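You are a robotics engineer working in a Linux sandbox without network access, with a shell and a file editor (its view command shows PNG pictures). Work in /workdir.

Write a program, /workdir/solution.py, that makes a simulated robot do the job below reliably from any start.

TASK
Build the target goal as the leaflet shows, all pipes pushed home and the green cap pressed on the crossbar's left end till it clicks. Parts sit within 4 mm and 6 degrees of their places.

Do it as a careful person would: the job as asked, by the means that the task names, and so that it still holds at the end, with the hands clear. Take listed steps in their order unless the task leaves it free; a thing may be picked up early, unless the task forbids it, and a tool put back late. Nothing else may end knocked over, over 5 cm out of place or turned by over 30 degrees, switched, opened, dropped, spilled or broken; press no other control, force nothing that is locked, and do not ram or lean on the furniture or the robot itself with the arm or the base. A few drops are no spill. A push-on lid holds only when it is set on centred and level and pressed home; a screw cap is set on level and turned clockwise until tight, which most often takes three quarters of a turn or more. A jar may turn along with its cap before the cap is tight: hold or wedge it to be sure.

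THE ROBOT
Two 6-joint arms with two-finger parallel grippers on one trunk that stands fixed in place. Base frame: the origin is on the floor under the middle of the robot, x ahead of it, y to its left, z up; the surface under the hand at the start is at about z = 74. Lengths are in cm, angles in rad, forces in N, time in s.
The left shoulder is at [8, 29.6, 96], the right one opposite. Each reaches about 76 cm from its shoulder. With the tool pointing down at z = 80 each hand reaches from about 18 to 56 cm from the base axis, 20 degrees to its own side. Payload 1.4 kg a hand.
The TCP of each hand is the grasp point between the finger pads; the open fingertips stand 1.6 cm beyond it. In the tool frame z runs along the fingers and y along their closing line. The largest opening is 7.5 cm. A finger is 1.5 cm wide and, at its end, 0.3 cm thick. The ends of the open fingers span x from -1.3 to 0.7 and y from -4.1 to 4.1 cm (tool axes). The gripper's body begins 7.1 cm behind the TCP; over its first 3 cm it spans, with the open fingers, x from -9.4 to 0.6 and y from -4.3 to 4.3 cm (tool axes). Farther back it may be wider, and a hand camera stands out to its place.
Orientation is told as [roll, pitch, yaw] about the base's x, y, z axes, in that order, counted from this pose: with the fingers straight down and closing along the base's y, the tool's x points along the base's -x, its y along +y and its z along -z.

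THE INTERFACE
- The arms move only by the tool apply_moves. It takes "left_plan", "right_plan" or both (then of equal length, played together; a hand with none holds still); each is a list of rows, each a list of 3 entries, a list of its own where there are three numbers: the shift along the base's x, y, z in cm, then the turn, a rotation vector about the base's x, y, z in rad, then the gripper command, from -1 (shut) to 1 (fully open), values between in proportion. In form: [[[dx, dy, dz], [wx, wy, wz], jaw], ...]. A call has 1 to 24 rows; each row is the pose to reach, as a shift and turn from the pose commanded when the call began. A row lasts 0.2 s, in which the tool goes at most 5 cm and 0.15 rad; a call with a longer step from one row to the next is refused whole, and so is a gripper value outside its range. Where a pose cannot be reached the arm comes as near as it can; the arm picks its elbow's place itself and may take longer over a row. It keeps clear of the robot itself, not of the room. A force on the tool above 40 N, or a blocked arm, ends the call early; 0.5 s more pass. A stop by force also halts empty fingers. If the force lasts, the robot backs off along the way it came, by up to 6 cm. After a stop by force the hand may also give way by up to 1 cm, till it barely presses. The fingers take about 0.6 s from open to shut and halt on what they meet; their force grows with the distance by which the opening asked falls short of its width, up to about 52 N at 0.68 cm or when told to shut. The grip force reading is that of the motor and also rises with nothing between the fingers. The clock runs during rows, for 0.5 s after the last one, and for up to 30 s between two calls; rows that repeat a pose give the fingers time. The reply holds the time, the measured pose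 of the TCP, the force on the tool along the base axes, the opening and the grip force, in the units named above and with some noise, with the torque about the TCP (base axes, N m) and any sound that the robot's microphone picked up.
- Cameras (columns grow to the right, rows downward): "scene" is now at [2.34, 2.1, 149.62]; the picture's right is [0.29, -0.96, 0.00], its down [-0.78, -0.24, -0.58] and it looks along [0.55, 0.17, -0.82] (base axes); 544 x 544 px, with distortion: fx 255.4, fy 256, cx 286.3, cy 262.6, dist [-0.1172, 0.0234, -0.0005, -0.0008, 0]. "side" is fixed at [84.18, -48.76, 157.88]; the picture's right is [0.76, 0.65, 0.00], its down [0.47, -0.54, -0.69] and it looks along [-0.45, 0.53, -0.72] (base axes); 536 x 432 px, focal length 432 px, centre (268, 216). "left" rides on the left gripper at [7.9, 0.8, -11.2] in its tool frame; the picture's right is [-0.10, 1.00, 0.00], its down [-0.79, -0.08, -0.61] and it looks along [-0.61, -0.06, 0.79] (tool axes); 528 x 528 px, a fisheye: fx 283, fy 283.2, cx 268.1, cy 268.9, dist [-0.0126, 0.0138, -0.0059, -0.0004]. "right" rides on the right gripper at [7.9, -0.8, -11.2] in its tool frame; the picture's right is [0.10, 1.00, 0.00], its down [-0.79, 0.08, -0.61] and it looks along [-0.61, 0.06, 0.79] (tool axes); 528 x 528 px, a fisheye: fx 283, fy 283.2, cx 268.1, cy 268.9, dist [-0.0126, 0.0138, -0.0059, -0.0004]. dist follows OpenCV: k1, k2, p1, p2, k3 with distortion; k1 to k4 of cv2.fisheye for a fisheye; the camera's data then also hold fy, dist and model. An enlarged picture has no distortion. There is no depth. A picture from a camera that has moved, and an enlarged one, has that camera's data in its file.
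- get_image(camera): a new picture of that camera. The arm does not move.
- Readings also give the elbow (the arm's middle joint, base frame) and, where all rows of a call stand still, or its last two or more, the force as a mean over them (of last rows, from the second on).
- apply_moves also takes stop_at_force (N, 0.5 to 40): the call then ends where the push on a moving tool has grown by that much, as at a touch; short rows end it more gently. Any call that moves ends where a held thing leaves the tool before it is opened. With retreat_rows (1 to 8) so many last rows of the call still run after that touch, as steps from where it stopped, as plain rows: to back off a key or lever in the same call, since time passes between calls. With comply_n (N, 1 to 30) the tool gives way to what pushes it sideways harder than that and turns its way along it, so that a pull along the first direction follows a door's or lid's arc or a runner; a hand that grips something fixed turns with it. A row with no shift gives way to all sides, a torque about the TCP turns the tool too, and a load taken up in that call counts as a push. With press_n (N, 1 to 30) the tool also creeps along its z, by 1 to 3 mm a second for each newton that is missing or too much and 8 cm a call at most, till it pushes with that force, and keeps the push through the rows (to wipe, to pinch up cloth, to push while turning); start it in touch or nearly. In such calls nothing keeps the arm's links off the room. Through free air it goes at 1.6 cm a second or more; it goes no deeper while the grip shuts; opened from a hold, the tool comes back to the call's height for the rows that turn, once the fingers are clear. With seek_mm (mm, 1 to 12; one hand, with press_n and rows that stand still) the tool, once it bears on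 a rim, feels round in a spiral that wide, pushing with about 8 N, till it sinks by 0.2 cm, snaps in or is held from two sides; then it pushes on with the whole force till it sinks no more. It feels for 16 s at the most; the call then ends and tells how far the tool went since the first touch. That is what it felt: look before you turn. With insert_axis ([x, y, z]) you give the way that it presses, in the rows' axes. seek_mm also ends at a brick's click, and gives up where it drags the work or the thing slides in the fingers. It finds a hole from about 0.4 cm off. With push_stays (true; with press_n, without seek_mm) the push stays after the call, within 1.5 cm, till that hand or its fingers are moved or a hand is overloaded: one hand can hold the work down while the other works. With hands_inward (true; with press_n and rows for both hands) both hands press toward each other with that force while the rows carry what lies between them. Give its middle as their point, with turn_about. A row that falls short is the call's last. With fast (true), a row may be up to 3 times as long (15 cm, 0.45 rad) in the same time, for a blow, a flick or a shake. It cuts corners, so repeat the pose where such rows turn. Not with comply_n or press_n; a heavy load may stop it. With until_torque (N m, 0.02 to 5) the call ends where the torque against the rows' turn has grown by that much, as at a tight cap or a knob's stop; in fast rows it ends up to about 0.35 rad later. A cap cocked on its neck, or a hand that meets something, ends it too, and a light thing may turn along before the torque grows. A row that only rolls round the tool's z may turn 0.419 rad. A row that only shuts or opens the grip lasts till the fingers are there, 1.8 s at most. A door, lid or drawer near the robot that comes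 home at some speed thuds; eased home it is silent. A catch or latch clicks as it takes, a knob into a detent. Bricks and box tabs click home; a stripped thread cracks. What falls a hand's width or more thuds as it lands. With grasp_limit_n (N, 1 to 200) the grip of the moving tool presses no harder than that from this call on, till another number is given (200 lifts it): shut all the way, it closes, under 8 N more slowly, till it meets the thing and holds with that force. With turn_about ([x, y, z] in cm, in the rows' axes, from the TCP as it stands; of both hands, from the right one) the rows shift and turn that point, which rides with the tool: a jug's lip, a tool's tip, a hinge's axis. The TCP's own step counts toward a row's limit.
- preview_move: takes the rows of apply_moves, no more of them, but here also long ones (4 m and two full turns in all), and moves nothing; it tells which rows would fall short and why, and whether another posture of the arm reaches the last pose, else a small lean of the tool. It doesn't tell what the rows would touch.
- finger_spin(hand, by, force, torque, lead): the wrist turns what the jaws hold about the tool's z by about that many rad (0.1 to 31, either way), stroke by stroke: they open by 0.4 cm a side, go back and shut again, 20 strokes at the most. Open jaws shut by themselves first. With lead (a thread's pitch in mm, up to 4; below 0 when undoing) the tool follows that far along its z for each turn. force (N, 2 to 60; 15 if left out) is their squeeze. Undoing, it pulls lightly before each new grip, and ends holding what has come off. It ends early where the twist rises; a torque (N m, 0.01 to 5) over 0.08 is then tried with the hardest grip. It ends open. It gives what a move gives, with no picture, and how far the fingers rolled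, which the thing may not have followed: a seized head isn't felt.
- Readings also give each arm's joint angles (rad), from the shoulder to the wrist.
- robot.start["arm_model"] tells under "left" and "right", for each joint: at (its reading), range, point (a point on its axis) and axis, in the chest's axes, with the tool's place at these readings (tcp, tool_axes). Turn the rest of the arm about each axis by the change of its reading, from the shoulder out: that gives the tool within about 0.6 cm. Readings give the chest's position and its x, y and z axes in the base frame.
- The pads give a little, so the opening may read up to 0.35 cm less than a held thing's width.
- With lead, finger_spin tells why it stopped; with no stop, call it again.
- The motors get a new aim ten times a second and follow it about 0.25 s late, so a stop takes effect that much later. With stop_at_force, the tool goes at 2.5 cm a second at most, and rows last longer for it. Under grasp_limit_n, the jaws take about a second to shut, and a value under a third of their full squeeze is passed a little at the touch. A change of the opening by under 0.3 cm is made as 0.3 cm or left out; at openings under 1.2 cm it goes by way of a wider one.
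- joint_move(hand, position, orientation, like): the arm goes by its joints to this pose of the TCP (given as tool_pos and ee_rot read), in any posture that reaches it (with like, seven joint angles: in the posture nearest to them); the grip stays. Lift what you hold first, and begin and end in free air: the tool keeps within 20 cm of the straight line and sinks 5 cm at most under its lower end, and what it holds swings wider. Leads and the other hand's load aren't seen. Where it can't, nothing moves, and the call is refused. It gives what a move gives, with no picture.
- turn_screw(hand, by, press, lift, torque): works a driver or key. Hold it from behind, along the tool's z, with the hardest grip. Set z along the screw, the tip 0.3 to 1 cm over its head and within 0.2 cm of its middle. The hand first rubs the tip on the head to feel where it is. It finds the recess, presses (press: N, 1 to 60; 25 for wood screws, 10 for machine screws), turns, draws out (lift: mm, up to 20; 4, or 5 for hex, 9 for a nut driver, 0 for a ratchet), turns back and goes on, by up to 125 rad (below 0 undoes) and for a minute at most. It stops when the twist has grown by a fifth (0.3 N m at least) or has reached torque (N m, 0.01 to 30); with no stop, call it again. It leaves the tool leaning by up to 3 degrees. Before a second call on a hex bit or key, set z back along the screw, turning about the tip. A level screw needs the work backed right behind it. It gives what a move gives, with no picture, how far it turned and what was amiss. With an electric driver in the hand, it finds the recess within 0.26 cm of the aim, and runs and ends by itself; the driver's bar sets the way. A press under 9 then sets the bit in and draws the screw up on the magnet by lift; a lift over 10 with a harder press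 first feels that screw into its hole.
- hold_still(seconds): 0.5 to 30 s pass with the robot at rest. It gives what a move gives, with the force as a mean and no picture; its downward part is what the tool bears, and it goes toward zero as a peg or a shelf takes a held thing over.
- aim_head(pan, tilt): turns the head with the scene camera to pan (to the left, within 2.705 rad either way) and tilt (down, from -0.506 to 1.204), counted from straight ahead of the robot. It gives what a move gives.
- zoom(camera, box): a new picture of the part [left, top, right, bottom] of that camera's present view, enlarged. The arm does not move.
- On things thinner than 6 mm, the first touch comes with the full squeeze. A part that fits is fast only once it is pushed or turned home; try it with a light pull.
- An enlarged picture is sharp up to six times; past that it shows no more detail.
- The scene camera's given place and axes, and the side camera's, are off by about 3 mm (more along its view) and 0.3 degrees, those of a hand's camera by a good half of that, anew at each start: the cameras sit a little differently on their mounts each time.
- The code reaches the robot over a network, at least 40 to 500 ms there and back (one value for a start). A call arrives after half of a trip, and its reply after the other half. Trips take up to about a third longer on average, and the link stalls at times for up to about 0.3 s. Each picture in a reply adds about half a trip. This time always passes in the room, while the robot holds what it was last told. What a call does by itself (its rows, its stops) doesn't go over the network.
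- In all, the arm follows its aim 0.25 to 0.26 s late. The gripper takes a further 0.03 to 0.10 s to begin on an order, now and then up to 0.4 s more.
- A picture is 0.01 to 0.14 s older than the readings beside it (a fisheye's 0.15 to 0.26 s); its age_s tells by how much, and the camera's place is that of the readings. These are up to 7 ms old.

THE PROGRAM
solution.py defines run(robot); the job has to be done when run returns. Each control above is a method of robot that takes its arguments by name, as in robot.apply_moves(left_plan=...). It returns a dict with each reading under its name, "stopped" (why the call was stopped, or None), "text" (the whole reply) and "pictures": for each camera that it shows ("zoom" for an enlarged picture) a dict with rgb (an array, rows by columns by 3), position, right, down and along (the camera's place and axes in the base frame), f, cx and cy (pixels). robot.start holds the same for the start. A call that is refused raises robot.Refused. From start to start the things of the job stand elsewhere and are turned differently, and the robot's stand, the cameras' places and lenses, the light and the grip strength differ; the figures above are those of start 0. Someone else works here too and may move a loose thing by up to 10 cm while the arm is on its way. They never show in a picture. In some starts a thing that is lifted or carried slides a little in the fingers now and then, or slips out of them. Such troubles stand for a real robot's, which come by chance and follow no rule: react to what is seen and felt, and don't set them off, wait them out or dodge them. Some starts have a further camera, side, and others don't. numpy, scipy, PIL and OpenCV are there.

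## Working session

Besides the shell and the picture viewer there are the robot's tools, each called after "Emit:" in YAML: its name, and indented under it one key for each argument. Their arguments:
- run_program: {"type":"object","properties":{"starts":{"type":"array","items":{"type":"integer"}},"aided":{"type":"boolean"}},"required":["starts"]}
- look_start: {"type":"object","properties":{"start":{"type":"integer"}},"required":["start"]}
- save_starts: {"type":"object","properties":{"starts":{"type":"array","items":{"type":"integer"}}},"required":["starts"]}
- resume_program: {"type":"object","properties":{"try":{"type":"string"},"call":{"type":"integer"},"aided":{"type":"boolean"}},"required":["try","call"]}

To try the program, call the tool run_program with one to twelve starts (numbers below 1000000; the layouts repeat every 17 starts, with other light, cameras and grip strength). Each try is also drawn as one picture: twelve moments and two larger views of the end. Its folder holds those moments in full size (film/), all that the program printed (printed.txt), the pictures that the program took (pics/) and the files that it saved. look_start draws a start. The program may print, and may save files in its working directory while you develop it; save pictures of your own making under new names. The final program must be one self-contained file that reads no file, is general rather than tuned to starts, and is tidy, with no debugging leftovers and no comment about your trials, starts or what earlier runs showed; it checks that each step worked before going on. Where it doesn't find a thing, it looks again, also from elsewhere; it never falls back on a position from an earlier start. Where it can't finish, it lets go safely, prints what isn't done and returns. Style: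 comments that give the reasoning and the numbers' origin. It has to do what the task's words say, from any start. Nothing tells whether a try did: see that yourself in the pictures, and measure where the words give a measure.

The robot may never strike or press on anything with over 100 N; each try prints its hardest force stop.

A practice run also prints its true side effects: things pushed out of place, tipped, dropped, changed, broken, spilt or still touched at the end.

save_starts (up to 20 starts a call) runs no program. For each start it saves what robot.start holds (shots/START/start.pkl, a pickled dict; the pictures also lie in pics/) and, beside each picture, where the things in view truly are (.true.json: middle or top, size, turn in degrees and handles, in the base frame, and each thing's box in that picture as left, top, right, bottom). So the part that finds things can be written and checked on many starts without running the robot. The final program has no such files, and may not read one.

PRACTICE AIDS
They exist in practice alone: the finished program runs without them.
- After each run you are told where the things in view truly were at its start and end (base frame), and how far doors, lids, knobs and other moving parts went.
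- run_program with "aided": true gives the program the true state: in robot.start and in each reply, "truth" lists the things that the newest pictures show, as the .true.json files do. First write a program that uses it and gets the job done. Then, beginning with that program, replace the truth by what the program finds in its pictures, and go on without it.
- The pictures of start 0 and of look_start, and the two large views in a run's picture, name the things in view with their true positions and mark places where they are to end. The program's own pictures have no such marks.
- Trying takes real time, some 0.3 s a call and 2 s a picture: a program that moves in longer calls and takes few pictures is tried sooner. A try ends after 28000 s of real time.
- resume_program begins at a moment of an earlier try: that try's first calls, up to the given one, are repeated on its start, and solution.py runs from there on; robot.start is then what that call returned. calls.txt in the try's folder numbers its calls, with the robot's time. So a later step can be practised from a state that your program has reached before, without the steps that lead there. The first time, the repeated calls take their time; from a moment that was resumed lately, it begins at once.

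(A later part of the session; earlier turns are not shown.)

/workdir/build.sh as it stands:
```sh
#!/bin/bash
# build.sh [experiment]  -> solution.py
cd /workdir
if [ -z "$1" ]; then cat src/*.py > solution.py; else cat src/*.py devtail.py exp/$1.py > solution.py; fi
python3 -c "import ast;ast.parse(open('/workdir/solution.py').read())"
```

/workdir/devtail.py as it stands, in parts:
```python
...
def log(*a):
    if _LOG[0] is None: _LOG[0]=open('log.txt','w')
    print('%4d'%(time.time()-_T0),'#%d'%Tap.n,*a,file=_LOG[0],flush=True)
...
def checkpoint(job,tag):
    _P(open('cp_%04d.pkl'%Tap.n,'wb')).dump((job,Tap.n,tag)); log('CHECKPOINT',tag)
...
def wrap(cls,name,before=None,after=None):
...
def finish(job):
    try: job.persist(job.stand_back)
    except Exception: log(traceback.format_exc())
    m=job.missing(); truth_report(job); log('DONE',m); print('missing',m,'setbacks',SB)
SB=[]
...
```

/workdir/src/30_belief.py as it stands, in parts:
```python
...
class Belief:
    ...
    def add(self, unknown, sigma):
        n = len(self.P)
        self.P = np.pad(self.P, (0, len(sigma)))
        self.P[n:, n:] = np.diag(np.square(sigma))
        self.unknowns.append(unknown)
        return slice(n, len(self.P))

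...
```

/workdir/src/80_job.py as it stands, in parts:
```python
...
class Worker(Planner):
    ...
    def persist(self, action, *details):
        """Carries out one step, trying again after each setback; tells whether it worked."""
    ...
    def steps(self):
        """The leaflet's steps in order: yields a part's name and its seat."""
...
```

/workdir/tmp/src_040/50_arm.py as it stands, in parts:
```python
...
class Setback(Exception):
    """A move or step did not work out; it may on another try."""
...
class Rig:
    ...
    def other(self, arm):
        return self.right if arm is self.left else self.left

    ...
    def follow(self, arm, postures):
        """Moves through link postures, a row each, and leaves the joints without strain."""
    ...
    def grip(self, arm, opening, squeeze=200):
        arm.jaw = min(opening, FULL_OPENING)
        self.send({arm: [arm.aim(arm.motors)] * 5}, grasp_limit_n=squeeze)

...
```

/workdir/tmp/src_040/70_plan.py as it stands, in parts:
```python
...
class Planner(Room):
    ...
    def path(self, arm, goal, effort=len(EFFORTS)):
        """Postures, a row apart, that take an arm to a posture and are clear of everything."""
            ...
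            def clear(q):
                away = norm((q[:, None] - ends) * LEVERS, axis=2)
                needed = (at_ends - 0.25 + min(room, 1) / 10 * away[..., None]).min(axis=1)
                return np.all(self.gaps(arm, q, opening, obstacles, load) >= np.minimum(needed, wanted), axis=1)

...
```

```bash
cd /workdir && cat src/70_plan.py
```

```text
# ======================================================================================
# Planning: clear paths, grasps, and the way of a part from hand to hand to its seat.
# ======================================================================================

CLUTTER = 77.0               # top of the trays' rims, cradles and holders
UNSEEN = box((15, 100), (-80, 80), (TABLE, 86.5))    # as high as the tallest part stands
STANDOFF = 4.5               # a hand comes straight in from this far, and leaves so
FINGER_ROOM = 1.8            # by this much the fingers are opened wider than a part
REGRASP = 3.0                # the cost of a change of grasp; an easy posture costs about 0.5
AMPLE = 4.0                  # wider gaps are not worked out
SHYNESS = 1.2                # the robot keeps its arms farther apart than their shapes need
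# More and more random postures are tried as waypoints, with less and less asked of a path:
# their number, the least heights of the fingers and of the arm, and the least gap.
EFFORTS = ((0, (81, 81), 2.5), (50, (81, 80), 2.2), (120, (79, 78), 1.0), (200, (78, 77), 0.2))
PARKED = np.array([-0.15, -0.6, 1.2, 1.2, np.pi / 2, 0])


def cheapest_path(costs, true_cost):
    """The cheapest path from node 0 to node 1. The given costs are hopeful; an edge's true
    cost is only worked out once it lies on the best path."""
    checked = set()
    while True:
        total, before = dijkstra(costs, indices=0, return_predecessors=True)
        if np.isinf(total[1]):
            return None
        path = [1]
        while path[0] != 0:
            path.insert(0, int(before[path[0]]))
        fresh = [edge for edge in itertools.pairwise(path) if edge not in checked]
        if not fresh:
            return path
        for edge in fresh:
            checked.add(edge)
            costs[edge] = true_cost(*edge)
            if np.isinf(costs[edge]):
                break


@functools.lru_cache
def fingers_skin(opening, spacing=1.8):
    return skin_of(fingers_shape(opening), spacing)


def backed(tool, by=STANDOFF):
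    return tool @ shift(-by * Z)


def peril(tools):
    """How far a thing would fall from these poses, against the room it has to roll toward the robot."""
    return (tools[..., 2, 3] - TABLE) / np.maximum(tools[..., 0, 3] - PLATFORM, 3)


class Planner(Room):
    def obstacles(self, skip=(), arms=()):
        """Parts at rest, the robot's body and the named arms with their loads, as (pose, solids)."""
        parts = [p for p in self.parts if p.known or p.hints]       # a lost part may still be there
        parts = [p for p in parts if p not in skip and (p.holder is None or p.holder in arms)]
        fixed = ROBOT_BODY if self.known else ROBOT_BODY + [UNSEEN]
        return ([(p.pose, p.solids) for p in parts] + [(np.eye(4), fixed)] + self.stands
                + [body for arm in arms for body in arm.bodies()])

    def gaps(self, arm, q, opening, obstacles, load=None):
        """For each posture: the lowest height of fingers and load, that of the rest of the arm, and
        the gaps to the wall, from load to arm, and to each obstacle. `load` gives the points of a
        held part in the tool frame."""
        tips = fingers_skin(round(opening, 1))
        tips = tips if load is None else np.vstack([tips, load])
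        points = [apply(arm.tool_at(q), np.vstack([tips, arm.palm_skin]))]
        radii = [np.zeros(len(tips)), np.full(len(arm.palm_skin), 0.5)]
        for a, b, radius in arm.limbs(q):
            n = int(norm(b[0] - a[0]) / 4) + 2
            points.append(np.linspace(a, b, n, axis=1)[:, 1:])
            radii.append(np.full(n - 1, radius + 0.7))
        points, radii, n = np.concatenate(points, axis=1), np.concatenate(radii), len(tips)
        heights, to_wall = points[..., 2] - radii, self.wall - points[..., 1] - radii
        gaps = np.full((len(q), 4 + len(obstacles)), AMPLE)
        gaps[:, :3] = np.c_[heights[:, :n].min(axis=1), heights[:, n:].min(axis=1), to_wall.min(axis=1)]
        if load is not None:     # a long part can reach back to the arm that carries it
            gaps[:, 3] = np.min([distance_to_line(points[:, :n], a[:, None], b[:, None]) - radius - 1
                                 for a, b, radius in arm.limbs(q)], axis=(0, 2))
        low, high = (points - radii[:, None]).min(axis=(0, 1)), (points + radii[:, None]).max(axis=(0, 1))
        squares = np.sum(points ** 2, axis=2)
        for column, (T, solids) in zip(gaps.T[4:], obstacles):
            for solid in solids:
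                centre, reach = apply(T, solid.centre), solid.reach + AMPLE
                if norm(centre - np.clip(centre, low, high)) < reach:
                    i, k = np.nonzero(squares - 2 * points @ centre + centre @ centre < (reach + radii) ** 2)
                    if len(i):
                        np.minimum.at(column, i, solid.distance(apply(inv(T), points[i, k])) - radii[k])
        return gaps

    def clearance(self, *details):
        """As gaps(), in short: the least of the gaps, then the two heights."""
        gaps = self.gaps(*details)
        return np.c_[gaps[:, 2:].min(axis=1), gaps[:, :2]]

    def path(self, arm, goal, effort=len(EFFORTS)):
        """Postures, a row apart, that take an arm to a posture and are clear of everything."""
        obstacles = self.obstacles(arms=[self.other(arm)])
        load = apply(arm.part.value, arm.part.skin) if arm.part else None
        opening = arm.opening if arm.part else max(arm.opening, arm.jaw)
        ends = np.array([arm.q, goal])
        # Near its ends a path may be as tight as they are, but it may touch only what they touch.
        at_ends = self.gaps(arm, ends, opening, obstacles, load)
        things = at_ends[:, 2:-2]
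        things[:] = np.minimum(things, np.maximum(things.min(axis=1, keepdims=True), 0.75))
        # The likely ways out from either end: backward, up, toward the shoulder or to its side.
        exits = arm.posture_for(np.array([
            shift(by) @ T for T in arm.tool_at(ends) for home in [unit((arm.base - T[:3, 3]) * (1, 1, 0))]
            for by in (-STANDOFF * T[:3, 2], 4 * Z, 14 * Z, 24 * Z, 14 * home + 2 * Z, 15 * arm.side * Y + 2 * Z)]))
        # A cap that slips out bounces about as far as it has fallen, so it is carried low.
        bouncy = arm.part and "cap" in arm.part.name
        if bouncy:
            exits = np.vstack([exits, self.low_postures(arm, *ends)])

        def toll(q):
            return np.maximum(peril(arm.tool_at(q)), 0.1) if bouncy else np.ones(len(q))

        for count, heights, room in EFFORTS[:effort]:
            wanted = np.r_[heights, [room] * things.shape[1], [room + SHYNESS] * 2]

            def clear(q):
                away = norm((q[:, None] - ends) * LEVERS, axis=2)
                needed = (at_ends - 0.25 + min(room, 1) / 10 * away[..., None]).min(axis=1)
                return np.all(self.gaps(arm, q, opening, obstacles, load) >= np.minimum(needed, wanted), axis=1)

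            def true_cost(i, j):
                line = np.linspace(nodes[i], nodes[j], int(lengths[i, j] / 1.5) + 2)
                return lengths[i, j] * toll(line).mean() if clear(line[1::4]).all() and clear(line).all() else np.inf

            shares = np.clip(self.rng.uniform(-0.25, 1.25, (count, 1)), 0, 1)
            # Leaning the shoulder back or stretching the elbow lifts the hand.
            stray = self.rng.normal((0, -0.15, -0.1, 0.1, 0, 0), (0.25, 0.25, 0.3, 0.35, 0.3, 0.4), (count, 6))
            nodes = ends[0] + shares * (ends[1] - ends[0]) + stray * self.rng.uniform(0.1, 1.3, (count, 1))
            nodes = np.vstack([ends, exits, nodes])
            nodes = nodes[(arm.leeway(nodes) > 0.04) & clear(nodes) | (np.arange(len(nodes)) < 2)]
            lengths = norm((nodes[:, None] - nodes) * LEVERS, axis=2) + 1
            if path := cheapest_path(lengths * np.add.outer(toll(nodes), toll(nodes)) / 2, true_cost):
                marks = np.r_[0, np.cumsum(lengths[path[:-1], path[1:]])]
                shares = np.linspace(0, 1, int(marks[-1] / 3.2) + 4)[1:]
                eased = marks[-1] * (shares - 0.7 * np.sin(2 * np.pi * shares) / (2 * np.pi))
                eased = np.sort(np.r_[eased, marks[1:-1]])
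                return np.array([np.interp(eased, marks, q) for q in nodes[path].T]).T
        return None

    def low_postures(self, arm, start, goal, count=600):
        """Random postures that have the hand low over the table, near the way between two others."""
        shares = np.clip(self.rng.uniform(-0.2, 1.4, (2, count, 1)), 0, 1)
        along, turned = arm.tool_at(start + shares * (goal - start))
        places = np.c_[self.rng.normal(along[:, :2, 3], 5), CLUTTER + self.rng.uniform(6, 9, count)]
        strays = Rotation.from_rotvec(self.rng.normal(0, (0.3, 0.3, 0.5), (count, 3))).as_matrix()
        return arm.posture_for(pose(places, strays @ turned[:, :3, :3]))

    def travel(self, arm, goal):
        postures = self.path(arm, goal)
        if postures is None:
            raise Setback(f"no clear path for the {arm.name} arm")
        self.follow(arm, postures)

    def park(self, arm):
        """Raises an arm over its own shoulder, out of the way of the other and of the head's view."""
        if np.abs(arm.q - PARKED).max() > 0.1:
            self.travel(arm, PARKED)

    def stance(self, arm, part, grasp, T, lift, obstacles, floor=0.0, spare=0.14, push=0.0):
        """The cost of holding a part with a grasp at pose T, of moving it by `lift` from there and
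        of pushing it the other way; and the twin of the pose that does it best."""
        tools = T @ part.kind.twins @ grasp.tool
        way = np.linspace(0 * lift, lift, int(norm(lift) / 4) + 2)
        q = arm.posture_for(np.stack([shift(by) @ tools for by in way] + [backed(tools)], 1))
        force = np.minimum(arm.strength(q[:, 0], -unit(lift), T[:3, 3]), push)
        strain = force[:, None] * arm.strain(q[:, 0], -unit(lift), T[:3, 3])
        pushing = q[:, 0] + strain
        leeway = np.minimum(arm.leeway(q).min(axis=1), arm.leeway(pushing) + 0.1)
        costs = (grasp.cost + 0.15 / np.maximum(leeway, 0.01) + 0.1 * np.abs(q[:, 0, 4] - np.pi / 2)
                 + norm(strain, axis=1) + (push - force) ** 2 / 30)
        # The robot refuses a command that would take the hand into its body, even as a push.
        refused = distance_to(ROBOT_BODY, apply(arm.tool_at(pushing), arm.outline)).min(axis=1) < 1 + 7 * spare
        order = [k for k in np.argsort(costs) if leeway[k] > spare and not refused[k]]
        for some in filter(None, (order[:4], order[4:])):
            wide, shut = (self.clearance(arm, q[some].reshape(-1, 6), grasp.width + extra, obstacles)
                          .reshape(len(some), -1, 3).min(axis=1) for extra in (FINGER_ROOM, 0))
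            gaps, tips, body = wide.T
            total = costs[some] + 0.4 / np.maximum(gaps, 0.01) + np.maximum(floor + 0.3 - tips, 0)
            total += 3 * np.maximum(CLUTTER + 1 - body, 0) ** 2
            total[(gaps < 2 * spare) | (shut[:, 0] < spare - 0.14)] = np.inf
            total[(tips < floor - 1.4 + 5 * spare) | (body < TABLE)] = np.inf
            if np.isfinite(total.min()):
                return total.min(), part.kind.twins[some[total.argmin()]]
        return np.inf, None

    def meeting(self, giver, part, held, grasp, spare):
        """The cost of passing a part to the other hand, the giver's posture for it, and the twin
        of the part to which the new grasp applies."""
        taker = self.other(giver)
        relative = inv(held.tool) @ part.kind.twins @ grasp.tool
        gaps, least = np.full(len(relative), 2.0), max(2 * spare, 0.14)
        # Each hand in turn is shut while the other comes or goes open, and shuts or opens beside it.
        for arms, (still, moving), poses in (((giver, taker), (held.width, grasp.width), relative),
                                             ((taker, giver), (grasp.width, held.width), inv(relative))):
            for by, wider in [(0, 0), *itertools.product(np.linspace(0, STANDOFF, 5), [FINGER_ROOM])]:
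                points = np.vstack([fingers_skin(moving + wider, 0.5), arms[1].palm_skin])
                live = gaps > least
                distances = distance_to(arms[0].palm + fingers_shape(still), apply(backed(poses[live], by), points))
                gaps[live] = np.minimum(gaps[live], distances.min(axis=1) * (1 if wider else 2))
        twins = np.flatnonzero(gaps > least)
        offers = self.offers(giver)
        tools = giver.tool_at(offers)[:, None] @ relative[twins]
        q = taker.posture_for(np.stack([tools, backed(tools)], 2))
        leeway = np.minimum(taker.leeway(q).min(axis=2), giver.leeway(offers)[:, None])
        costs = 0.3 / np.maximum(leeway, 0.01) + 0.8 / gaps[twins] + (tools[..., 2, 3] - 90) / 30
        obstacles, load = self.obstacles(skip=[part]), apply(inv(held.tool), part.skin)
        for flat in np.argsort(costs, axis=None)[:12]:
            i, k = np.unravel_index(flat, costs.shape)
            if leeway[i, k] < spare + 0.06:
                break
            if (self.clearance(giver, offers[i:i + 1], held.width, obstacles, load) < (2.5, 81, 81)).any():
                continue
            around = obstacles + giver.bodies(offers[i])[1:]
            if (self.clearance(taker, q[i, k], grasp.width + FINGER_ROOM, around) > (1.5, 80, 80)).all():
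                limbs = taker.bodies(q[i, k, 0])[1:]
                if self.clearance(giver, offers[i:i + 1], held.width, limbs, load)[0, 0] > 1:
                    return costs[i, k], offers[i], part.kind.twins[twins[k]]
        return np.inf, None, None

    @functools.lru_cache
    def offers(self, arm):
        """Random easy postures that hold something out between the two shoulders."""
        rng = np.random.default_rng(1)
        places = rng.uniform((25, -10, 86), (46, 10, 112), (12000, 3))
        tools = pose(places, Rotation.from_quat(rng.normal(size=(len(places), 4))).as_matrix())
        q = arm.inverse(np.stack([tools, backed(tools)], 1))
        return q[arm.leeway(q).min(axis=1) > 0.25, 0][:500]

    def useful_grasps(self, part):
        """The grasps in which only the fingers' pads meet the part. Those that have been tried on it
        cost more, so that no step goes wrong in the same way over and over."""
        result = []
        for grasp in part.kind.grasps:
            fingers = fingers_skin(round(grasp.width + FINGER_ROOM, 1))
            tools = np.array([backed(grasp.tool, by) for by in (0, 2, STANDOFF)])
            if (distance_to(part.solids, apply(tools, fingers)).min() > 0.3
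                    and distance_to(self.left.palm, apply(inv(tools), part.skin)).min() > 0.8):
                tries = sum(tool is grasp.tool for tool in part.tried)
                result.append(grasp._replace(cost=grasp.cost + tries ** 2))
        return result

    def route(self, part, seat, margin=0.14):
        """The next move on the cheapest way of a part to its seat:
        ("pick", arm, grasp, twin), ("pass", posture, grasp, twin), ("put", pose), ("fit", twin)
        or, where the present grasp leads nowhere, ("set down",)."""
        holds = [(arm, grasp) for arm in self.arms for grasp in self.useful_grasps(part)]
        spots = self.free_spots(part, UPRIGHT) if part.reach < 6.2 and "target" not in part.name else []
        # Two hands hardly fit on a cap that was picked up from its side, so it may be laid down again.
        if "cap" in part.name and (part.was_lost or self.setbacks):
            spots += self.free_spots(part, LYING)
        nodes = [part.holder and (part.holder, Grasp(inv(part.value), part.holder.width, 0)), None, *holds, *spots]
        obstacles = self.obstacles(skip=[part])
        costs, moves = np.full((len(nodes),) * 2, np.inf), {}
        in_hand = [i for i, node in enumerate(nodes) if isinstance(node, tuple)]

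        def spare(i):
            """A planned grasp needs more to spare than the present one, as it won't come out exactly."""
            return margin if i else margin / 2

        for i in in_hand:
            arm, grasp = nodes[i]
            if not part.holder:
                costs[0, i], twin = self.stance(arm, part, grasp, part.pose, self.lift(part), obstacles,
                                                self.floor(part), spare(0))
                moves[0, i] = "pick", arm, grasp, twin
            if arm.name in seat.hands:
                costs[i, 1], twin = self.stance(arm, part, grasp, seat.pose, seat.lift, obstacles,
                                                spare=spare(i), push=seat.force)
                moves[i, 1] = "fit", twin
            for j in in_hand:
                if j and nodes[j][0] is not arm:
                    costs[i, j] = REGRASP + 2 + self.setbacks + nodes[j][1].cost
            for j, spot in enumerate(spots, 2 + len(holds)):
                cost, twin = self.stance(arm, part, grasp, spot, 3 * Z, obstacles, TABLE + 0.9, spare(i))
                if twin is not None:
                    costs[i, j], costs[j, i] = cost + REGRASP, cost if i else np.inf
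                    moves[i, j] = "put", spot @ twin

        def true_cost(i, j):
            if i in in_hand and j in in_hand:
                cost, posture, twin = self.meeting(nodes[i][0], part, nodes[i][1], nodes[j][1], spare(i))
                moves[i, j] = "pass", posture, nodes[j][1], twin
                return costs[i, j] + max(cost - 1.8, 0)
            return costs[i, j]

        path = cheapest_path(costs, true_cost)
        if path:
            return moves[0, path[1]]
        if margin > 0.1:
            return self.route(part, seat, 0.05)
        if part.holder and self.setbacks:
            return ("set down",)
        if part.hints:           # it may have been mistaken for something else
            part.lose()
        raise Setback(f"no way to bring the {part.name} to its place")

    @staticmethod
    def lift(part):
        """How a part is lifted clear of its pegs, holder or cradles."""
        return Z * (8 if part.name == "net" else 4.5)

    @staticmethod
    def floor(part):
        """The height of the table or tray on which a part lies."""
        return min(apply(part.pose, part.skin)[:, 2].min(), TRAY)

    def free_spots(self, part, rest):
        """Poses on the bare table in front of the frame where a part can be set down."""
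        points = apply(rest, part.skin)
        rest = shift((*-apply(rest, part.middle)[:2], TABLE - points[:, 2].min())) @ rest
        yaws = range(-45, 315, 45) if abs(rest[2, 2]) < 0.99 else (0,) if part.round else (-45, 0, 45, 90)
        for x, y in itertools.product((-14, -17, -11), (0, 4, -4)):
            spots = [pose((*self.frame.centre[:2] + (x, y), 0), rot(Z * yaw * DEG)) @ rest for yaw in yaws]
            spots = [spot for spot in spots if all(distance_to(solids, apply(inv(T) @ spot, part.skin)).min() > 2
                                                   for T, solids in self.obstacles(skip=[part]))]
            if spots:
                return spots
        return []

    def face(self, arm, point, avoid, also=(), lowest=80, nearest=0):
        """Takes an arm to where its camera sees a point well, clear of `also` too and above the height
        `lowest`; if possible across the directions to `avoid`, and from no closer than `nearest`.
        Tells whether it could."""
        yaw, dip, distance, up, aside, roll = np.array(list(itertools.product(
            np.arange(-150, 151, 15) * DEG, np.array([12, 25, 40, 60]) * DEG, (19, 25, 33, 44),
            (-0.3, 0.05), (-0.45, 0, 0.45), (-1.2, 0, 1.2)))).T
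        # The line of sight passes the fingertips on the camera's side, so they hide nothing.
        sights = tool_axes(yaw, np.pi / 2 - dip)
        R = sights @ spin(Z, roll) @ spin(-Y, up) @ spin(X, aside)
        eyes = point - distance[:, None] * sights[..., 2]
        q = arm.posture_for(pose(eyes - R @ arm.camera.value[:3, 3], R))
        leeway = arm.leeway(q)
        costs = distance / 25 + 0.1 / np.maximum(leeway, 0.01) + np.abs(dip - 0.4) + 0.3 * np.abs(aside)
        costs += 2.5 * np.sum((sights[..., 2] @ unit(np.atleast_2d(avoid)).T) ** 2, axis=1) + 2 * (distance < nearest)
        costs += self.setbacks * np.cos(2 * yaw + 4 * dip + self.rng.uniform(0, 7)) / 4     # try elsewhere
        obstacles = self.obstacles(arms=[self.other(arm)])
        blockers = [(*obstacle, 0.2) for obstacle in obstacles]
        # The point lies within a part, so it is places just in front of it that have to be in sight.
        marks = np.array([(0, 0, -3.5), (1, 1.3, -3.5), (1, -1.3, -3.5), (-1.5, 0, -3.5)])
        order = [k for k in np.argsort(costs) if leeway[k] > 0.12]
        cut_off = []
        for some in (order[k:k + 30] for k in range(0, len(order), 30)):
            for k, room in zip(some, self.clearance(arm, q[some], arm.jaw, [*obstacles, *also])):
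                hopeless = len(cut_off) > 4 or any(norm(eyes[k] - eye) < 12 for eye in cut_off)
                if (hopeless or (room < (2.4, lowest, lowest)).any()
                        or hidden(point + marks @ sights[k].T, eyes[k], blockers).any()):
                    continue
                postures = self.path(arm, q[k], effort=2)
                if postures is not None:
                    self.follow(arm, postures)
                    return True
                cut_off.append(eyes[k])
        return False
```

```bash
cd /workdir && cat src/50_arm.py | sed -n 100,215p; cat src/30_belief.py | sed -n 85,172p; cat dry.sh; (./build.sh f1 && timeout 900 bash -c 'ONLY="(15,)" python3 - 7 < dry.py' | tail -5)
```

```text
        G, twists = np.zeros((6, len(self.belief.P))), self.twists(self.q, np.zeros(3))
        G[:, self.slot] = np.hstack([adjoint(shift(self.base)), adjoint(self.pose),
                                     *(twists * cause for cause in self.present_causes)])
        return G

    def bodies(self, q=None):
        """The gripper and the limbs, each as a pose and solids."""
        q = self.q if q is None else q
        limbs = [Tube(a - unit(b - a) * r * 0.8, b + unit(b - a) * r * 0.8, r) for a, b, r in self.limbs(q)]
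        return [(self.tool_at(q), self.palm + fingers_shape(round(self.opening, 1))), (np.eye(4), limbs)]

    def holds(self):
        """Whether the fingers have stopped at the width of the part; the pads give a little."""
        return abs(self.opening + 0.1 - self.width) < 0.45

    def aim(self, motors, way=0):
        """The command that takes joints to these readings going up (1) or down (-1), or holds them (0)."""
        weight = self.weight(motors)
        friction = FRICTION[0] + FRICTION[1] * np.abs(weight) + np.where(way < 0, *self.sticking)
        return motors + DROOP * weight + way * friction

    def strain(self, q, force, at):
        """What to add to the commands so that the hand pushes with this force at a point."""
        return force @ self.twists(q, at)[..., :3, :] / 100 / STIFFNESS

    def strength(self, q, way, at):
        """The hardest push (N) at a point. The robot takes an arm for blocked, and stops it, once
        its command lies much more than 22 cm or 0.62 rad ahead of it."""
        lead = np.sum(self.twists(q, self.forward(q)[..., None, :3, 3]) * self.strain(q, way, at)[..., None, :], -1)
        return 1 / np.maximum(norm(lead[..., :3], axis=-1) / 22, norm(lead[..., 3:], axis=-1) / 0.62)


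class Rig:
    """The robot: both arms, and the calls that move them."""

    def __init__(self, robot):
        self.robot, self.belief = robot, Belief()
        self.left, self.right = self.arms = [Arm(self.belief, robot.start, n) for n in ("left", "right")]
        self.setbacks, self.clicked = 0, False       # in the present step

    def other(self, arm):
        return self.right if arm is self.left else self.left

    def read(self, reply):
        for arm in self.arms:
            arm.read(reply)
        self.clicked |= any(sound in reply["text"] for sound in ("click", "snap"))
        return reply

    def send(self, commands, **options):
        """Plays joint commands, equally many for each arm named, as rows of tool poses."""
        for arm in commands:
            if arm.adrift:
                self.resync(arm)
        plans = {arm: np.vstack([arm.command, rows]) for arm, rows in commands.items()}
        steps = [[gap(A, B) for A, B in itertools.pairwise(arm.forward(rows))] for arm, rows in plans.items()]
        pieces = (np.array(steps) / (4.4, 0.13)).max(axis=(0, 2)).astype(int) + 1   # a row's limits
        for arm, rows in plans.items():
            plans[arm] = np.vstack([np.linspace(a, b, n + 1)[1:] for a, b, n in zip(rows, rows[1:], pieces)])
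        for done in range(0, pieces.sum(), 24):
            arguments = {}
            for arm, rows in plans.items():
                start, rows = arm.forward(arm.command), rows[done:done + 24]
                arguments[arm.name + "_plan"] = [
                    [(T[:3, 3] - start[:3, 3]).tolist(), rotvec(T[:3, :3] @ start[:3, :3].T).tolist(),
                     float(2 * arm.jaw / FULL_OPENING - 1)] for T in arm.forward(rows)]
                arm.command = rows[-1]
            reply = self.read(self.robot.apply_moves(**arguments, **options))
            if reply["stopped"] or "out of reach" in reply["text"]:
                for arm in plans:
                    arm.command, arm.adrift = arm.motors, True
                raise Setback(reply["stopped"] or "the arm fell short")

    def follow(self, arm, postures):
        """Moves through link postures, a row each, and leaves the joints without strain."""
        postures = np.atleast_2d(postures)
        steps = np.diff(np.vstack([arm.q, postures]), axis=0)
        ways = np.sign(steps) * (np.abs(steps) > 1e-4)
        slack, rows = arm.slack, [arm.aim(arm.motors, 0.7 * ways[0])]
        for q, way in zip(postures, ways):
            slack = np.where(way == 0, slack, way)
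            motors = arm.motors_for(q, slack)
            rows.append(arm.aim(motors, way))
        before = arm.motors
        self.send({arm: rows + [rows[-1], arm.aim(motors)]})
        # A joint that stuck, or fell short by more than chance, is led farther next time.
        short = (motors - arm.motors) * way
        short *= np.abs(short) / (np.abs(short) + 2 * SCATTER) + 0.5 * (np.abs(arm.motors - before) < 0.0015)
        arm.sticking = np.clip(arm.sticking + short * [way < 0, way > 0], -FRICTION[0], 2 * FRICTION[0])

    def glide(self, arm, goal, step=1.5):
        """Moves the tool along a straight line, or as good as straight, by `step` a row."""
        start = arm.hand.pose
        length, angle = gap(start, goal)
        n = int(max(length / step, angle / 0.08)) + 1
        line = np.array([between(start, goal, (k + 1) / n) for k in range(n)])
        postures = np.clip(arm.posture_for(line), arm.low + 0.04, arm.high - 0.04)
        if (np.array(list(map(gap, arm.tool_at(postures), line))) > (0.8, 0.06)).any():
            raise Setback("a straight move is out of reach")
        self.follow(arm, postures)

    def grip(self, arm, opening, squeeze=200):
        arm.jaw = min(opening, FULL_OPENING)
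        self.send({arm: [arm.aim(arm.motors)] * 5}, grasp_limit_n=squeeze)

    def resync(self, arm):
        """Makes the command known again after a stop: joint_move sets it outright."""
        T = arm.forward(arm.motors)
        angles = Rotation.from_matrix(T[:3, :3] @ DOWN).as_euler("xyz")
        like = np.insert(arm.motors, 2, 0)
        command = arm.motors
        self.read(self.robot.joint_move(hand=arm.name, position=T[:3, 3].tolist(),
                                        orientation=angles.tolist(), like=like.tolist()))
        arm.command, arm.adrift = command, False


            G -= parent.motion()
        F = adjoint(inv(T)) @ G
        self.parent, self.value = parent, T if parent is None else inv(parent.pose) @ T
        rows = F @ P
        P[self.slot], P[:, self.slot] = rows, rows.T
        P[self.slot, self.slot] = rows @ F.T


class Part(Node):
    def __init__(self, belief, name, kind):
        super().__init__(belief, np.eye(4), np.zeros(6))
        self.name, self.kind, self.solids = name, kind, kind.solids
        self.colour = kind.solids[0].colour
        self.round = len(kind.twins) > 2
        self.is_pipe = self.round and self.colour == "white"
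        self.skin = skin_of(kind.solids, 1.5)
        self.middle = (self.skin.min(axis=0) + self.skin.max(axis=0)) / 2
        self.reach = norm(self.skin - self.middle, axis=1).max()
        self.end_for_end = turn(Y * np.pi, self.middle)
        self.known = False      # its place is known
        self.fitted = False     # it is part of the goal
        self.seat = None        # where it sits then
        self.holder = None      # the arm that carries it
        self.as_grasped = self.value     # its pose in that arm's hand when the fingers closed
        self.tried = []         # the tool's poses in the grasps tried on it
        self.hints = []         # poses at which to look first, from its loss till it is grasped
        self.refuted = []       # poses at which it seemed to be since, but was not
        self.was_lost = False

    @property
    def centre(self):
        return apply(self.pose, self.middle)

    def unsettle(self, scale=1.0):
        """Admits a multiple of the shift (cm) and turn (degrees) that commonly goes unnoticed."""
        if self.holder and not self.fitted:      # the pads leave it free to slide and swing
            shift_by, turn_by, axes = (0.15, 0.02, 0.15), (0.3, 2, 0.3), self.holder.hand.pose
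        elif self.parent:        # seated on the goal
            shift_by, turn_by, axes = 0.04, 0.3, shift(self.centre)
        else:
            shift_by, turn_by, axes = (0.12, 0.12, 0.03), (0.2, 0.2, 1.2), shift(self.centre)
        self.loosen(np.multiply(shift_by, scale), np.multiply(turn_by, scale * DEG), axes)

    def rewind(self):
        """Goes back to how it sat when the fingers closed, as later fits seem to have gone astray."""
        self.place(self.as_grasped, self.holder.hand)
        self.unsettle(2)

    def pierces(self, other):
        return distance_to(other.solids, apply(inv(other.pose) @ self.pose, self.skin)).min() < -0.6

    def lose(self):
        """Admits that it is not where it was thought to be."""
        if self.hints:
            self.refuted.append(self.pose)
        self.hints = self.hints or [self.pose]
        self.place(self.pose)
        self.known, self.holder, self.was_lost = False, None, True

    def odds(self, T):
        """A bonus for finding it at this pose. Someone may move a thing by 10 cm, but won't tip it.
        Where it has been looked for in vain, it may still lie another way."""
        def change(other):
            by = apply(T, self.middle) - apply(other, self.middle)
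            return norm(by[:2]), abs(by[2]) > 2.5 or np.abs((T @ self.kind.twins)[:, 2, 2] - other[2, 2]).min() > 0.3

        if not self.hints:
            return 0
        far, fallen = change(self.hints[0])
        return (0.1 * (far < 12 and not fallen) - min(0.1, *(change(hint)[0] / 400 for hint in self.hints))
                - sum(0.04 if fallen else 0.15 for far, fallen in map(change, self.refuted) if far < 2))

    def relabel(self, twin):
        """Counts its pose from another of the turns that look the same."""
        A, P = adjoint(inv(twin)), self.belief.P
        self.value, self.as_grasped = self.value @ twin, self.as_grasped @ twin
        P[self.slot] = A @ P[self.slot]
        P[:, self.slot] = P[:, self.slot] @ A.T

    def pin(self, points, other, direction, values, sigma):
        """Takes in where some of its points lie along a direction of another node or the base."""
        frame = np.eye(4) if other is None else other.pose
        points = apply(inv(frame) @ self.pose, points)
        G = adjoint(inv(frame)) @ (self.motion() - (0 if other is None else other.motion()))
        H = np.c_[direction + 0 * points, np.cross(points, direction)] @ G
        self.belief.observe(H, values - points @ direction, np.full(len(points), sigma))


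cd /workdir; (python3 - 0 1 2 3 4 5 6 7 < dry.py > tmp/d1.txt 2>&1 & python3 - 8 9 10 11 12 13 14 15 16 < dry.py > tmp/d2.txt 2>&1; wait); cat tmp/d1.txt tmp/d2.txt | sed -e 's/pick//g' -e 's/ fit//g' -e 's/ | /|/g' -e 's/ pass/>/g' -e 's/ \(1[0-9]\|2[0-9]\)\/[6-9][0-9]//g' -e 's/|[0-9]*\([a-z]\):/|\1/g' -e 's/ zl.*//'
7 15g:pickR pass fit NO74/57 27N GAP[4.0, 4.0, 0.3] lee0.89/0.22 zl[ 0.5  0.  -0.9] zr[ 0.4  0.7 -0.6]
```

```bash
cd /workdir && cat > exp/drop.py <<'EOF'
# practice only: the hand opens once in each step's first carry, to exercise the search for a lost part
NAMES={'goal frame':'frame','post pad':'pad','tee fitting':'tee','slip cap':'black cap','net panel':'net'}
DONE=[0]; DROPPED=set(); RNG=[None]; SEEN={}; RES=[]
class GiveUp(Exception): pass
_travel=Planner.travel
def travel(s,arm,goal):
    part=arm.part
    if part and not part.fitted and DONE[0] not in DROPPED and not s.other(arm).part:
        DROPPED.add(DONE[0])
        postures=s.path(arm,goal)
        if postures is None: raise Setback('no clear path')
        k=min(int(RNG[0].integers(5,13)),len(postures)-2)
        s.follow(arm,postures[:k])
        log('DROP',part.name,part.centre,k,len(postures))
        s.grip(arm,arm.opening+1.5); s.grip(arm,0,part.kind.squeeze)
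        raise Setback('dropped on purpose')
    _travel(s,arm,goal)
Planner.travel=travel
def _tr(s,r,*a,**k):
    for t in s.robot.last.get('truth') or []:
        SEEN.setdefault(NAMES.get(t['name'],t['name']),{})[tuple(np.round(t['centre']))]=t
wrap(Room,'snap',after=_tr)
def _sv(s,*a):
    for p in s.pieces:
        if p.hints:
            ts=list(SEEN.get(p.name,{}).values())
            log('TRUTH',p.name,p.known,p.centre,'|',*['%s y%.0f t%.0f'%(t['centre'],t['yaw'],t['tilt']) for t in ts])
            if not p.known and any(t['centre'][2]<60 for t in ts): raise GiveUp('floor')
wrap(Worker,'survey',before=lambda s:SEEN.clear(),after=_sv)
_find=Worker.find
def find(s,parts):
    try: _find(s,parts)
    except Setback as e:
        if 'nowhere' in str(e): _sv(s); raise GiveUp('nowhere')
        raise
Worker.find=find
def experiment(robot,job,tag):
    RNG[0]=np.random.default_rng(int(abs(robot.start['left_tool_pos'][1])*1000))
    job=Worker(robot); job.persist(job.prepare); checkpoint(job,0)
    try:
        for name,seat in job.steps():
            if name=='net' and len(seat.hosts)<2: continue
            log('STEP',DONE[0],name); n=len(SB)
            try: r='ok' if job.persist(job.add,name,seat) else 'FAIL'
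            except GiveUp as e: r=str(e); job.trouble=None
            RES.append('%s:%s/%d'%(name,r,len(SB)-n)); log('RESULT',RES[-1])
            if r!='ok':
                if any(a.part for a in job.arms): job.persist(job.stand_back)
                for p in [p for p in job.pieces if p.name==name and p.was_lost and not p.fitted]:
                    job.pieces.remove(p); p.name='gone'
                    if not p.known: p.hints=[]
            DONE[0]+=1; checkpoint(job,DONE[0])
    except ValueError: log(traceback.format_exc())
    print(*RES); finish(job)
EOF
./build.sh drop
```

```text
(no output)
```

Emit:
run_program:
  starts: [86,88,91,95]
  aided: true

```text
start 86: the program ran to its end; ended at 3552 s after 1707 calls; force stops 0; side effects: none; picture: runs/041_start86/film.png
truly, at the start (base frame, cm): goal frame middle [45.8, -0.6, 76.9], turned -83.0 degrees; long pipe middle [32.4, 27.4, 76.9], turned -91.0 degrees; short pipe middle [50.9, 27.1, 76.9], turned -91.0 degrees; post pad middle [48.4, 45.8, 79.5], turned -2.0 degrees; tee fitting middle [26.8, -23.0, 77.3], turned -90.0 degrees; slip cap middle [45.6, -29.8, 75.7], turned 162.0 degrees; long pipe middle [32.3, 21.9, 76.9], turned -91.0 degrees; short pipe middle [50.8, 21.6, 76.9], turned -91.0 degrees; post pad middle [32.0, 39.2, 80.1], turned -34.0 degrees; tee fitting middle [34.3, -23.0, 77.3], turned -90.0 degrees; slip cap middle [47.3, -23.0, 75.7], turned -90.0 degrees; net panel middle [43.9, -45.5, 78.0], turned -175.0 degrees; yellow target middle [39.8, -31.5, 78.4], turned -90.0 degrees; blue target middle [49.8, -31.5, 80.4], turned -90.0 degrees; orange target middle [29.8, -31.5, 78.4], turned -90.0 degrees; crossbar middle [41.0, 32.8, 76.9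], turned -91.0 degrees
truly, at the end (base frame, cm): goal frame middle [46.7, -0.9, 76.9], turned -79.0 degrees; long pipe middle [43.1, -14.1, 85.4], turned 74.0 degrees; short pipe middle [55.1, -12.0, 83.4], turned -92.0 degrees; post pad middle [43.2, -14.2, 85.4], turned -64.0 degrees; tee fitting middle [43.0, -13.9, 94.2], turned -78.0 degrees; slip cap middle [55.2, -12.0, 89.2], turned 174.0 degrees; long pipe middle [38.2, 10.2, 85.4], turned -110.0 degrees; short pipe middle [50.2, 12.5, 83.4], turned 81.0 degrees; post pad middle [38.2, 10.2, 85.4], turned -84.0 degrees; tee fitting middle [38.0, 10.3, 94.2], turned -78.0 degrees; slip cap middle [51.3, -9.6, 75.8], turned -127.0 degrees; net panel middle [52.7, 0.2, 83.9], turned -79.0 degrees; yellow target middle [47.2, -9.0, 76.6], turned 166.0 degrees; blue target middle [49.5, -11.6, 77.4], turned -20.0 degrees; orange target middle [31.8, -0.3, 76.2], turned -45.0 degrees; crossbar middle [40.5, -1.8, 95.4], turned -168.0 degrees
A step keeps failing: no way to bring the black cap to its place
A step keeps failing: the orange target cannot be made out at its place
short pipe:ok/1 short pipe:ok/1 net:ok/3 black cap:FAIL/8 black cap:ok/2 yellow target:nowhere/7 orange target:FAIL/8 blue target:nowhere/6 long pipe:ok/1 long pipe:ok/1 pad:ok/1 pad:ok/1 tee:ok/1 tee:ok/1 crossbar:ok/4 green cap:ok/3
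missing [] setbacks [39, 110, 204, 212, 216, 296, 307, 315, 322, 354, 356, 363, 384, 399, 414, 479, 488, 492, 497, 527, 534, 599, 616, 627, 661, 723, 739, 752, 809, 825, 851, 860, 865, 874, 881, 944, 956, 1031, 1141, 1210, 1274, 1344, 1422, 1442, 1460, 1474, 1597, 1609, 1615]

start 88: the program ran to its end; ended at 3224 s after 1221 calls; force stops 0; side effects: none; picture: runs/041_start88/film.png
truly, at the start (base frame, cm): goal frame middle [46.4, -9.9, 76.9], turned -107.0 degrees; long pipe middle [36.3, 17.6, 76.9], turned -90.0 degrees; short pipe middle [54.8, 17.6, 76.9], turned -90.0 degrees; post pad middle [39.0, 34.7, 79.5], turned 74.0 degrees; tee fitting middle [31.8, -33.0, 77.3], turned -90.0 degrees; slip cap middle [46.9, -35.1, 75.7], turned -124.0 degrees; long pipe middle [36.3, 12.1, 76.9], turned -90.0 degrees; short pipe middle [54.8, 12.1, 76.9], turned -90.0 degrees; post pad middle [29.2, 35.0, 79.5], turned -122.0 degrees; tee fitting middle [39.3, -33.0, 77.3], turned -90.0 degrees; slip cap middle [52.3, -33.0, 75.7], turned -90.0 degrees; net panel middle [50.9, -56.1, 78.0], turned 0.0 degrees; yellow target middle [44.8, -41.5, 78.4], turned -90.0 degrees; blue target middle [54.8, -41.5, 80.4], turned -90.0 degrees; orange target middle [34.8, -41.5, 78.4], turned -90.0 degrees; crossbar middle [44.8, 23.1, 76.9], turned -90.0 degrees
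truly, at the end (base frame, cm): goal frame middle [46.3, -9.9, 76.9], turned -107.0 degrees; long pipe middle [36.9, -20.0, 85.4], turned 50.0 degrees; short pipe middle [55.8, 0.3, 83.4], turned 3.0 degrees; post pad middle [36.9, -20.0, 85.4], turned 21.0 degrees; tee fitting middle [44.3, 3.9, 94.2], turned -107.0 degrees; slip cap middle [53.4, -34.4, 75.7], turned -129.0 degrees; long pipe middle [44.3, 3.9, 85.4], turned -9.0 degrees; short pipe middle [55.1, 3.2, 75.1], turned -103.0 degrees; post pad middle [44.4, 3.8, 85.4], turned 126.0 degrees; tee fitting middle [32.3, -10.1, 76.2], turned -43.0 degrees; slip cap middle [55.8, 0.3, 89.2], turned -96.0 degrees; net panel middle [51.0, -56.2, 78.0], turned 0.0 degrees; yellow target middle [61.5, -30.5, 75.9], turned -102.0 degrees; blue target middle [45.8, -9.7, 80.2], turned 72.0 degrees; orange target middle [39.0, -15.9, 74.8], turned -68.0 degrees; crossbar middle [44.7, 23.3, 76.8], turned -90.0 degrees
A step keeps failing: something keeps the fingers from the short pipe
A step keeps failing: the arm fell short
A step keeps failing: no way to bring the orange target to its place
A step keeps failing: something keeps the fingers from the tee
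short pipe:ok/2 short pipe:FAIL/8 black cap:ok/2 yellow target:FAIL/8 orange target:FAIL/8 blue target:ok/1 long pipe:ok/1 long pipe:ok/1 pad:ok/1 pad:ok/2 tee:ok/1 tee:FAIL/8
missing ['net', 'crossbar', 'green cap', 'black cap'] setbacks [43, 52, 112, 129, 149, 191, 214, 232, 247, 266, 280, 294, 362, 374, 383, 392, 401, 410, 419, 477, 493, 515, 530, 543, 554, 559, 636, 645, 659, 732, 810, 885, 949, 962, 1028, 1098, 1126, 1139, 1153, 1168, 1184, 1196, 1210]

start 91: the program ran to its end; ended at 2290 s after 1037 calls; force stops 0; side effects: goal post on the floor; picture: runs/041_start91/film.png
truly, at the start (base frame, cm): goal frame middle [46.9, -5.8, 76.9], turned -92.0 degrees; long pipe middle [29.9, 22.2, 76.9], turned -89.0 degrees; short pipe middle [48.4, 22.4, 76.9], turned -89.0 degrees; post pad middle [41.5, 41.4, 79.5], turned 1.0 degrees; tee fitting middle [26.8, -28.0, 77.3], turned -90.0 degrees; slip cap middle [41.3, -28.0, 75.7], turned -90.0 degrees; long pipe middle [29.9, 16.7, 76.9], turned -89.0 degrees; short pipe middle [48.4, 16.9, 76.9], turned -89.0 degrees; post pad middle [40.3, 33.2, 80.1], turned 1.0 degrees; tee fitting middle [34.3, -28.0, 77.3], turned -90.0 degrees; slip cap middle [45.6, -34.4, 75.7], turned 127.0 degrees; net panel middle [39.8, -43.5, 78.6], turned 0.0 degrees; yellow target middle [39.8, -36.5, 78.4], turned -90.0 degrees; blue target middle [49.8, -36.5, 80.4], turned -90.0 degrees; orange target middle [29.8, -36.5, 78.4], turned -90.0 degrees; crossbar middle [38.3, 27.8, 76.9], turned -89.0 degrees
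truly, at the end (base frame, cm): goal frame middle [46.9, -5.8, 76.9], turned -92.0 degrees; long pipe middle [40.5, -18.1, 85.4], turned 102.0 degrees; short pipe middle [52.5, -18.5, 83.4], turned 119.0 degrees; post pad middle [41.5, 41.4, 79.5], turned 1.0 degrees; tee fitting middle [26.8, -28.0, 77.3], turned -90.0 degrees; slip cap middle [53.5, 6.5, 89.2], turned 173.0 degrees; long pipe middle [50.8, -52.5, 1.1], turned 125.0 degrees; short pipe middle [53.4, 6.5, 83.4], turned -35.0 degrees; post pad middle [40.4, -18.2, 85.4], turned -85.0 degrees; tee fitting middle [40.5, -18.1, 94.2], turned -92.0 degrees; slip cap middle [52.5, -18.5, 89.2], turned 173.0 degrees; net panel middle [52.9, -6.0, 83.9], turned 88.0 degrees; yellow target middle [46.6, 1.0, 78.2], turned -92.0 degrees; blue target middle [60.3, -42.4, 75.4], turned 78.0 degrees; orange target middle [46.1, -12.6, 78.2], turned -92.0 degrees; crossbar middle [38.3, 28.0, 76.8], turned -89.0 degrees
A step keeps failing: the arm fell short
short pipe:ok/1 short pipe:ok/1 net:ok/2 black cap:ok/1 black cap:ok/4 yellow target:ok/1 orange target:ok/1 blue target:FAIL/8 long pipe:floor/1 long pipe:ok/3 pad:ok/1 tee:ok/1
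missing ['pad', 'crossbar', 'tee', 'green cap'] setbacks [40, 121, 241, 252, 343, 432, 448, 453, 466, 529, 597, 658, 666, 670, 686, 687, 699, 710, 765, 780, 802, 818, 832, 904, 972]

start 95: the program ran to its end; ended at 2921 s after 1308 calls; force stops 0; side effects: none; picture: runs/041_start95/film.png
truly, at the start (base frame, cm): goal frame middle [46.0, -6.0, 76.9], turned -96.0 degrees; long pipe middle [37.4, 23.1, 76.9], turned -90.0 degrees; short pipe middle [55.9, 23.3, 76.9], turned -90.0 degrees; post pad middle [32.5, 34.3, 80.1], turned 24.0 degrees; tee fitting middle [31.8, -28.0, 77.3], turned -90.0 degrees; slip cap middle [44.7, -28.4, 75.7], turned 167.0 degrees; long pipe middle [37.5, 17.6, 76.9], turned -90.0 degrees; short pipe middle [56.0, 17.8, 76.9], turned -90.0 degrees; post pad middle [42.4, 34.8, 80.1], turned 175.0 degrees; tee fitting middle [39.3, -28.0, 77.3], turned -90.0 degrees; slip cap middle [50.2, -32.4, 75.7], turned 180.0 degrees; net panel middle [44.8, -43.5, 78.6], turned 0.0 degrees; yellow target middle [44.8, -36.5, 78.4], turned -90.0 degrees; blue target middle [54.8, -36.5, 80.4], turned -90.0 degrees; orange target middle [34.8, -36.5, 78.4], turned -90.0 degrees; crossbar middle [45.9, 28.7, 76.9], turned -90.0 degrees
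truly, at the end (base frame, cm): goal frame middle [46.0, -6.0, 76.9], turned -96.0 degrees; long pipe middle [38.9, -17.8, 85.4], turned -24.0 degrees; short pipe middle [44.7, 21.6, 77.5], turned -105.0 degrees; post pad middle [38.9, -17.8, 85.4], turned -17.0 degrees; tee fitting middle [39.0, -17.7, 94.2], turned -95.0 degrees; slip cap middle [59.8, -32.6, 75.7], turned -172.0 degrees; long pipe middle [41.3, 7.1, 85.4], turned 177.0 degrees; short pipe middle [53.2, 5.9, 83.4], turned 170.0 degrees; post pad middle [41.3, 7.0, 85.4], turned 173.0 degrees; tee fitting middle [41.3, 7.2, 94.2], turned -96.0 degrees; slip cap middle [53.2, 5.9, 89.2], turned -113.0 degrees; net panel middle [43.9, -42.5, 78.6], turned 0.0 degrees; yellow target middle [46.2, 0.9, 78.2], turned 84.0 degrees; blue target middle [66.1, -44.0, 74.4], turned 166.0 degrees; orange target middle [39.7, -25.5, 75.0], turned 126.0 degrees; crossbar middle [40.1, -5.4, 95.3], turned -5.0 degrees
A step keeps failing: the short pipe is not where it was
A step keeps failing: no way to bring the orange target to its place
A step keeps failing: no way to bring the blue target to its place
short pipe:ok/1 short pipe:FAIL/8 black cap:ok/1 yellow target:ok/1 orange target:FAIL/8 blue target:FAIL/8 long pipe:ok/1 long pipe:ok/1 pad:ok/1 pad:ok/1 tee:ok/1 tee:ok/1 crossbar:ok/1 green cap:ok/6
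missing ['net', 'black cap'] setbacks [41, 122, 134, 149, 164, 184, 216, 265, 280, 294, 370, 451, 460, 464, 468, 472, 479, 485, 493, 506, 518, 522, 526, 530, 534, 538, 542, 556, 629, 712, 778, 859, 945, 1020, 1160, 1169, 1180, 1206, 1223, 1240]
```

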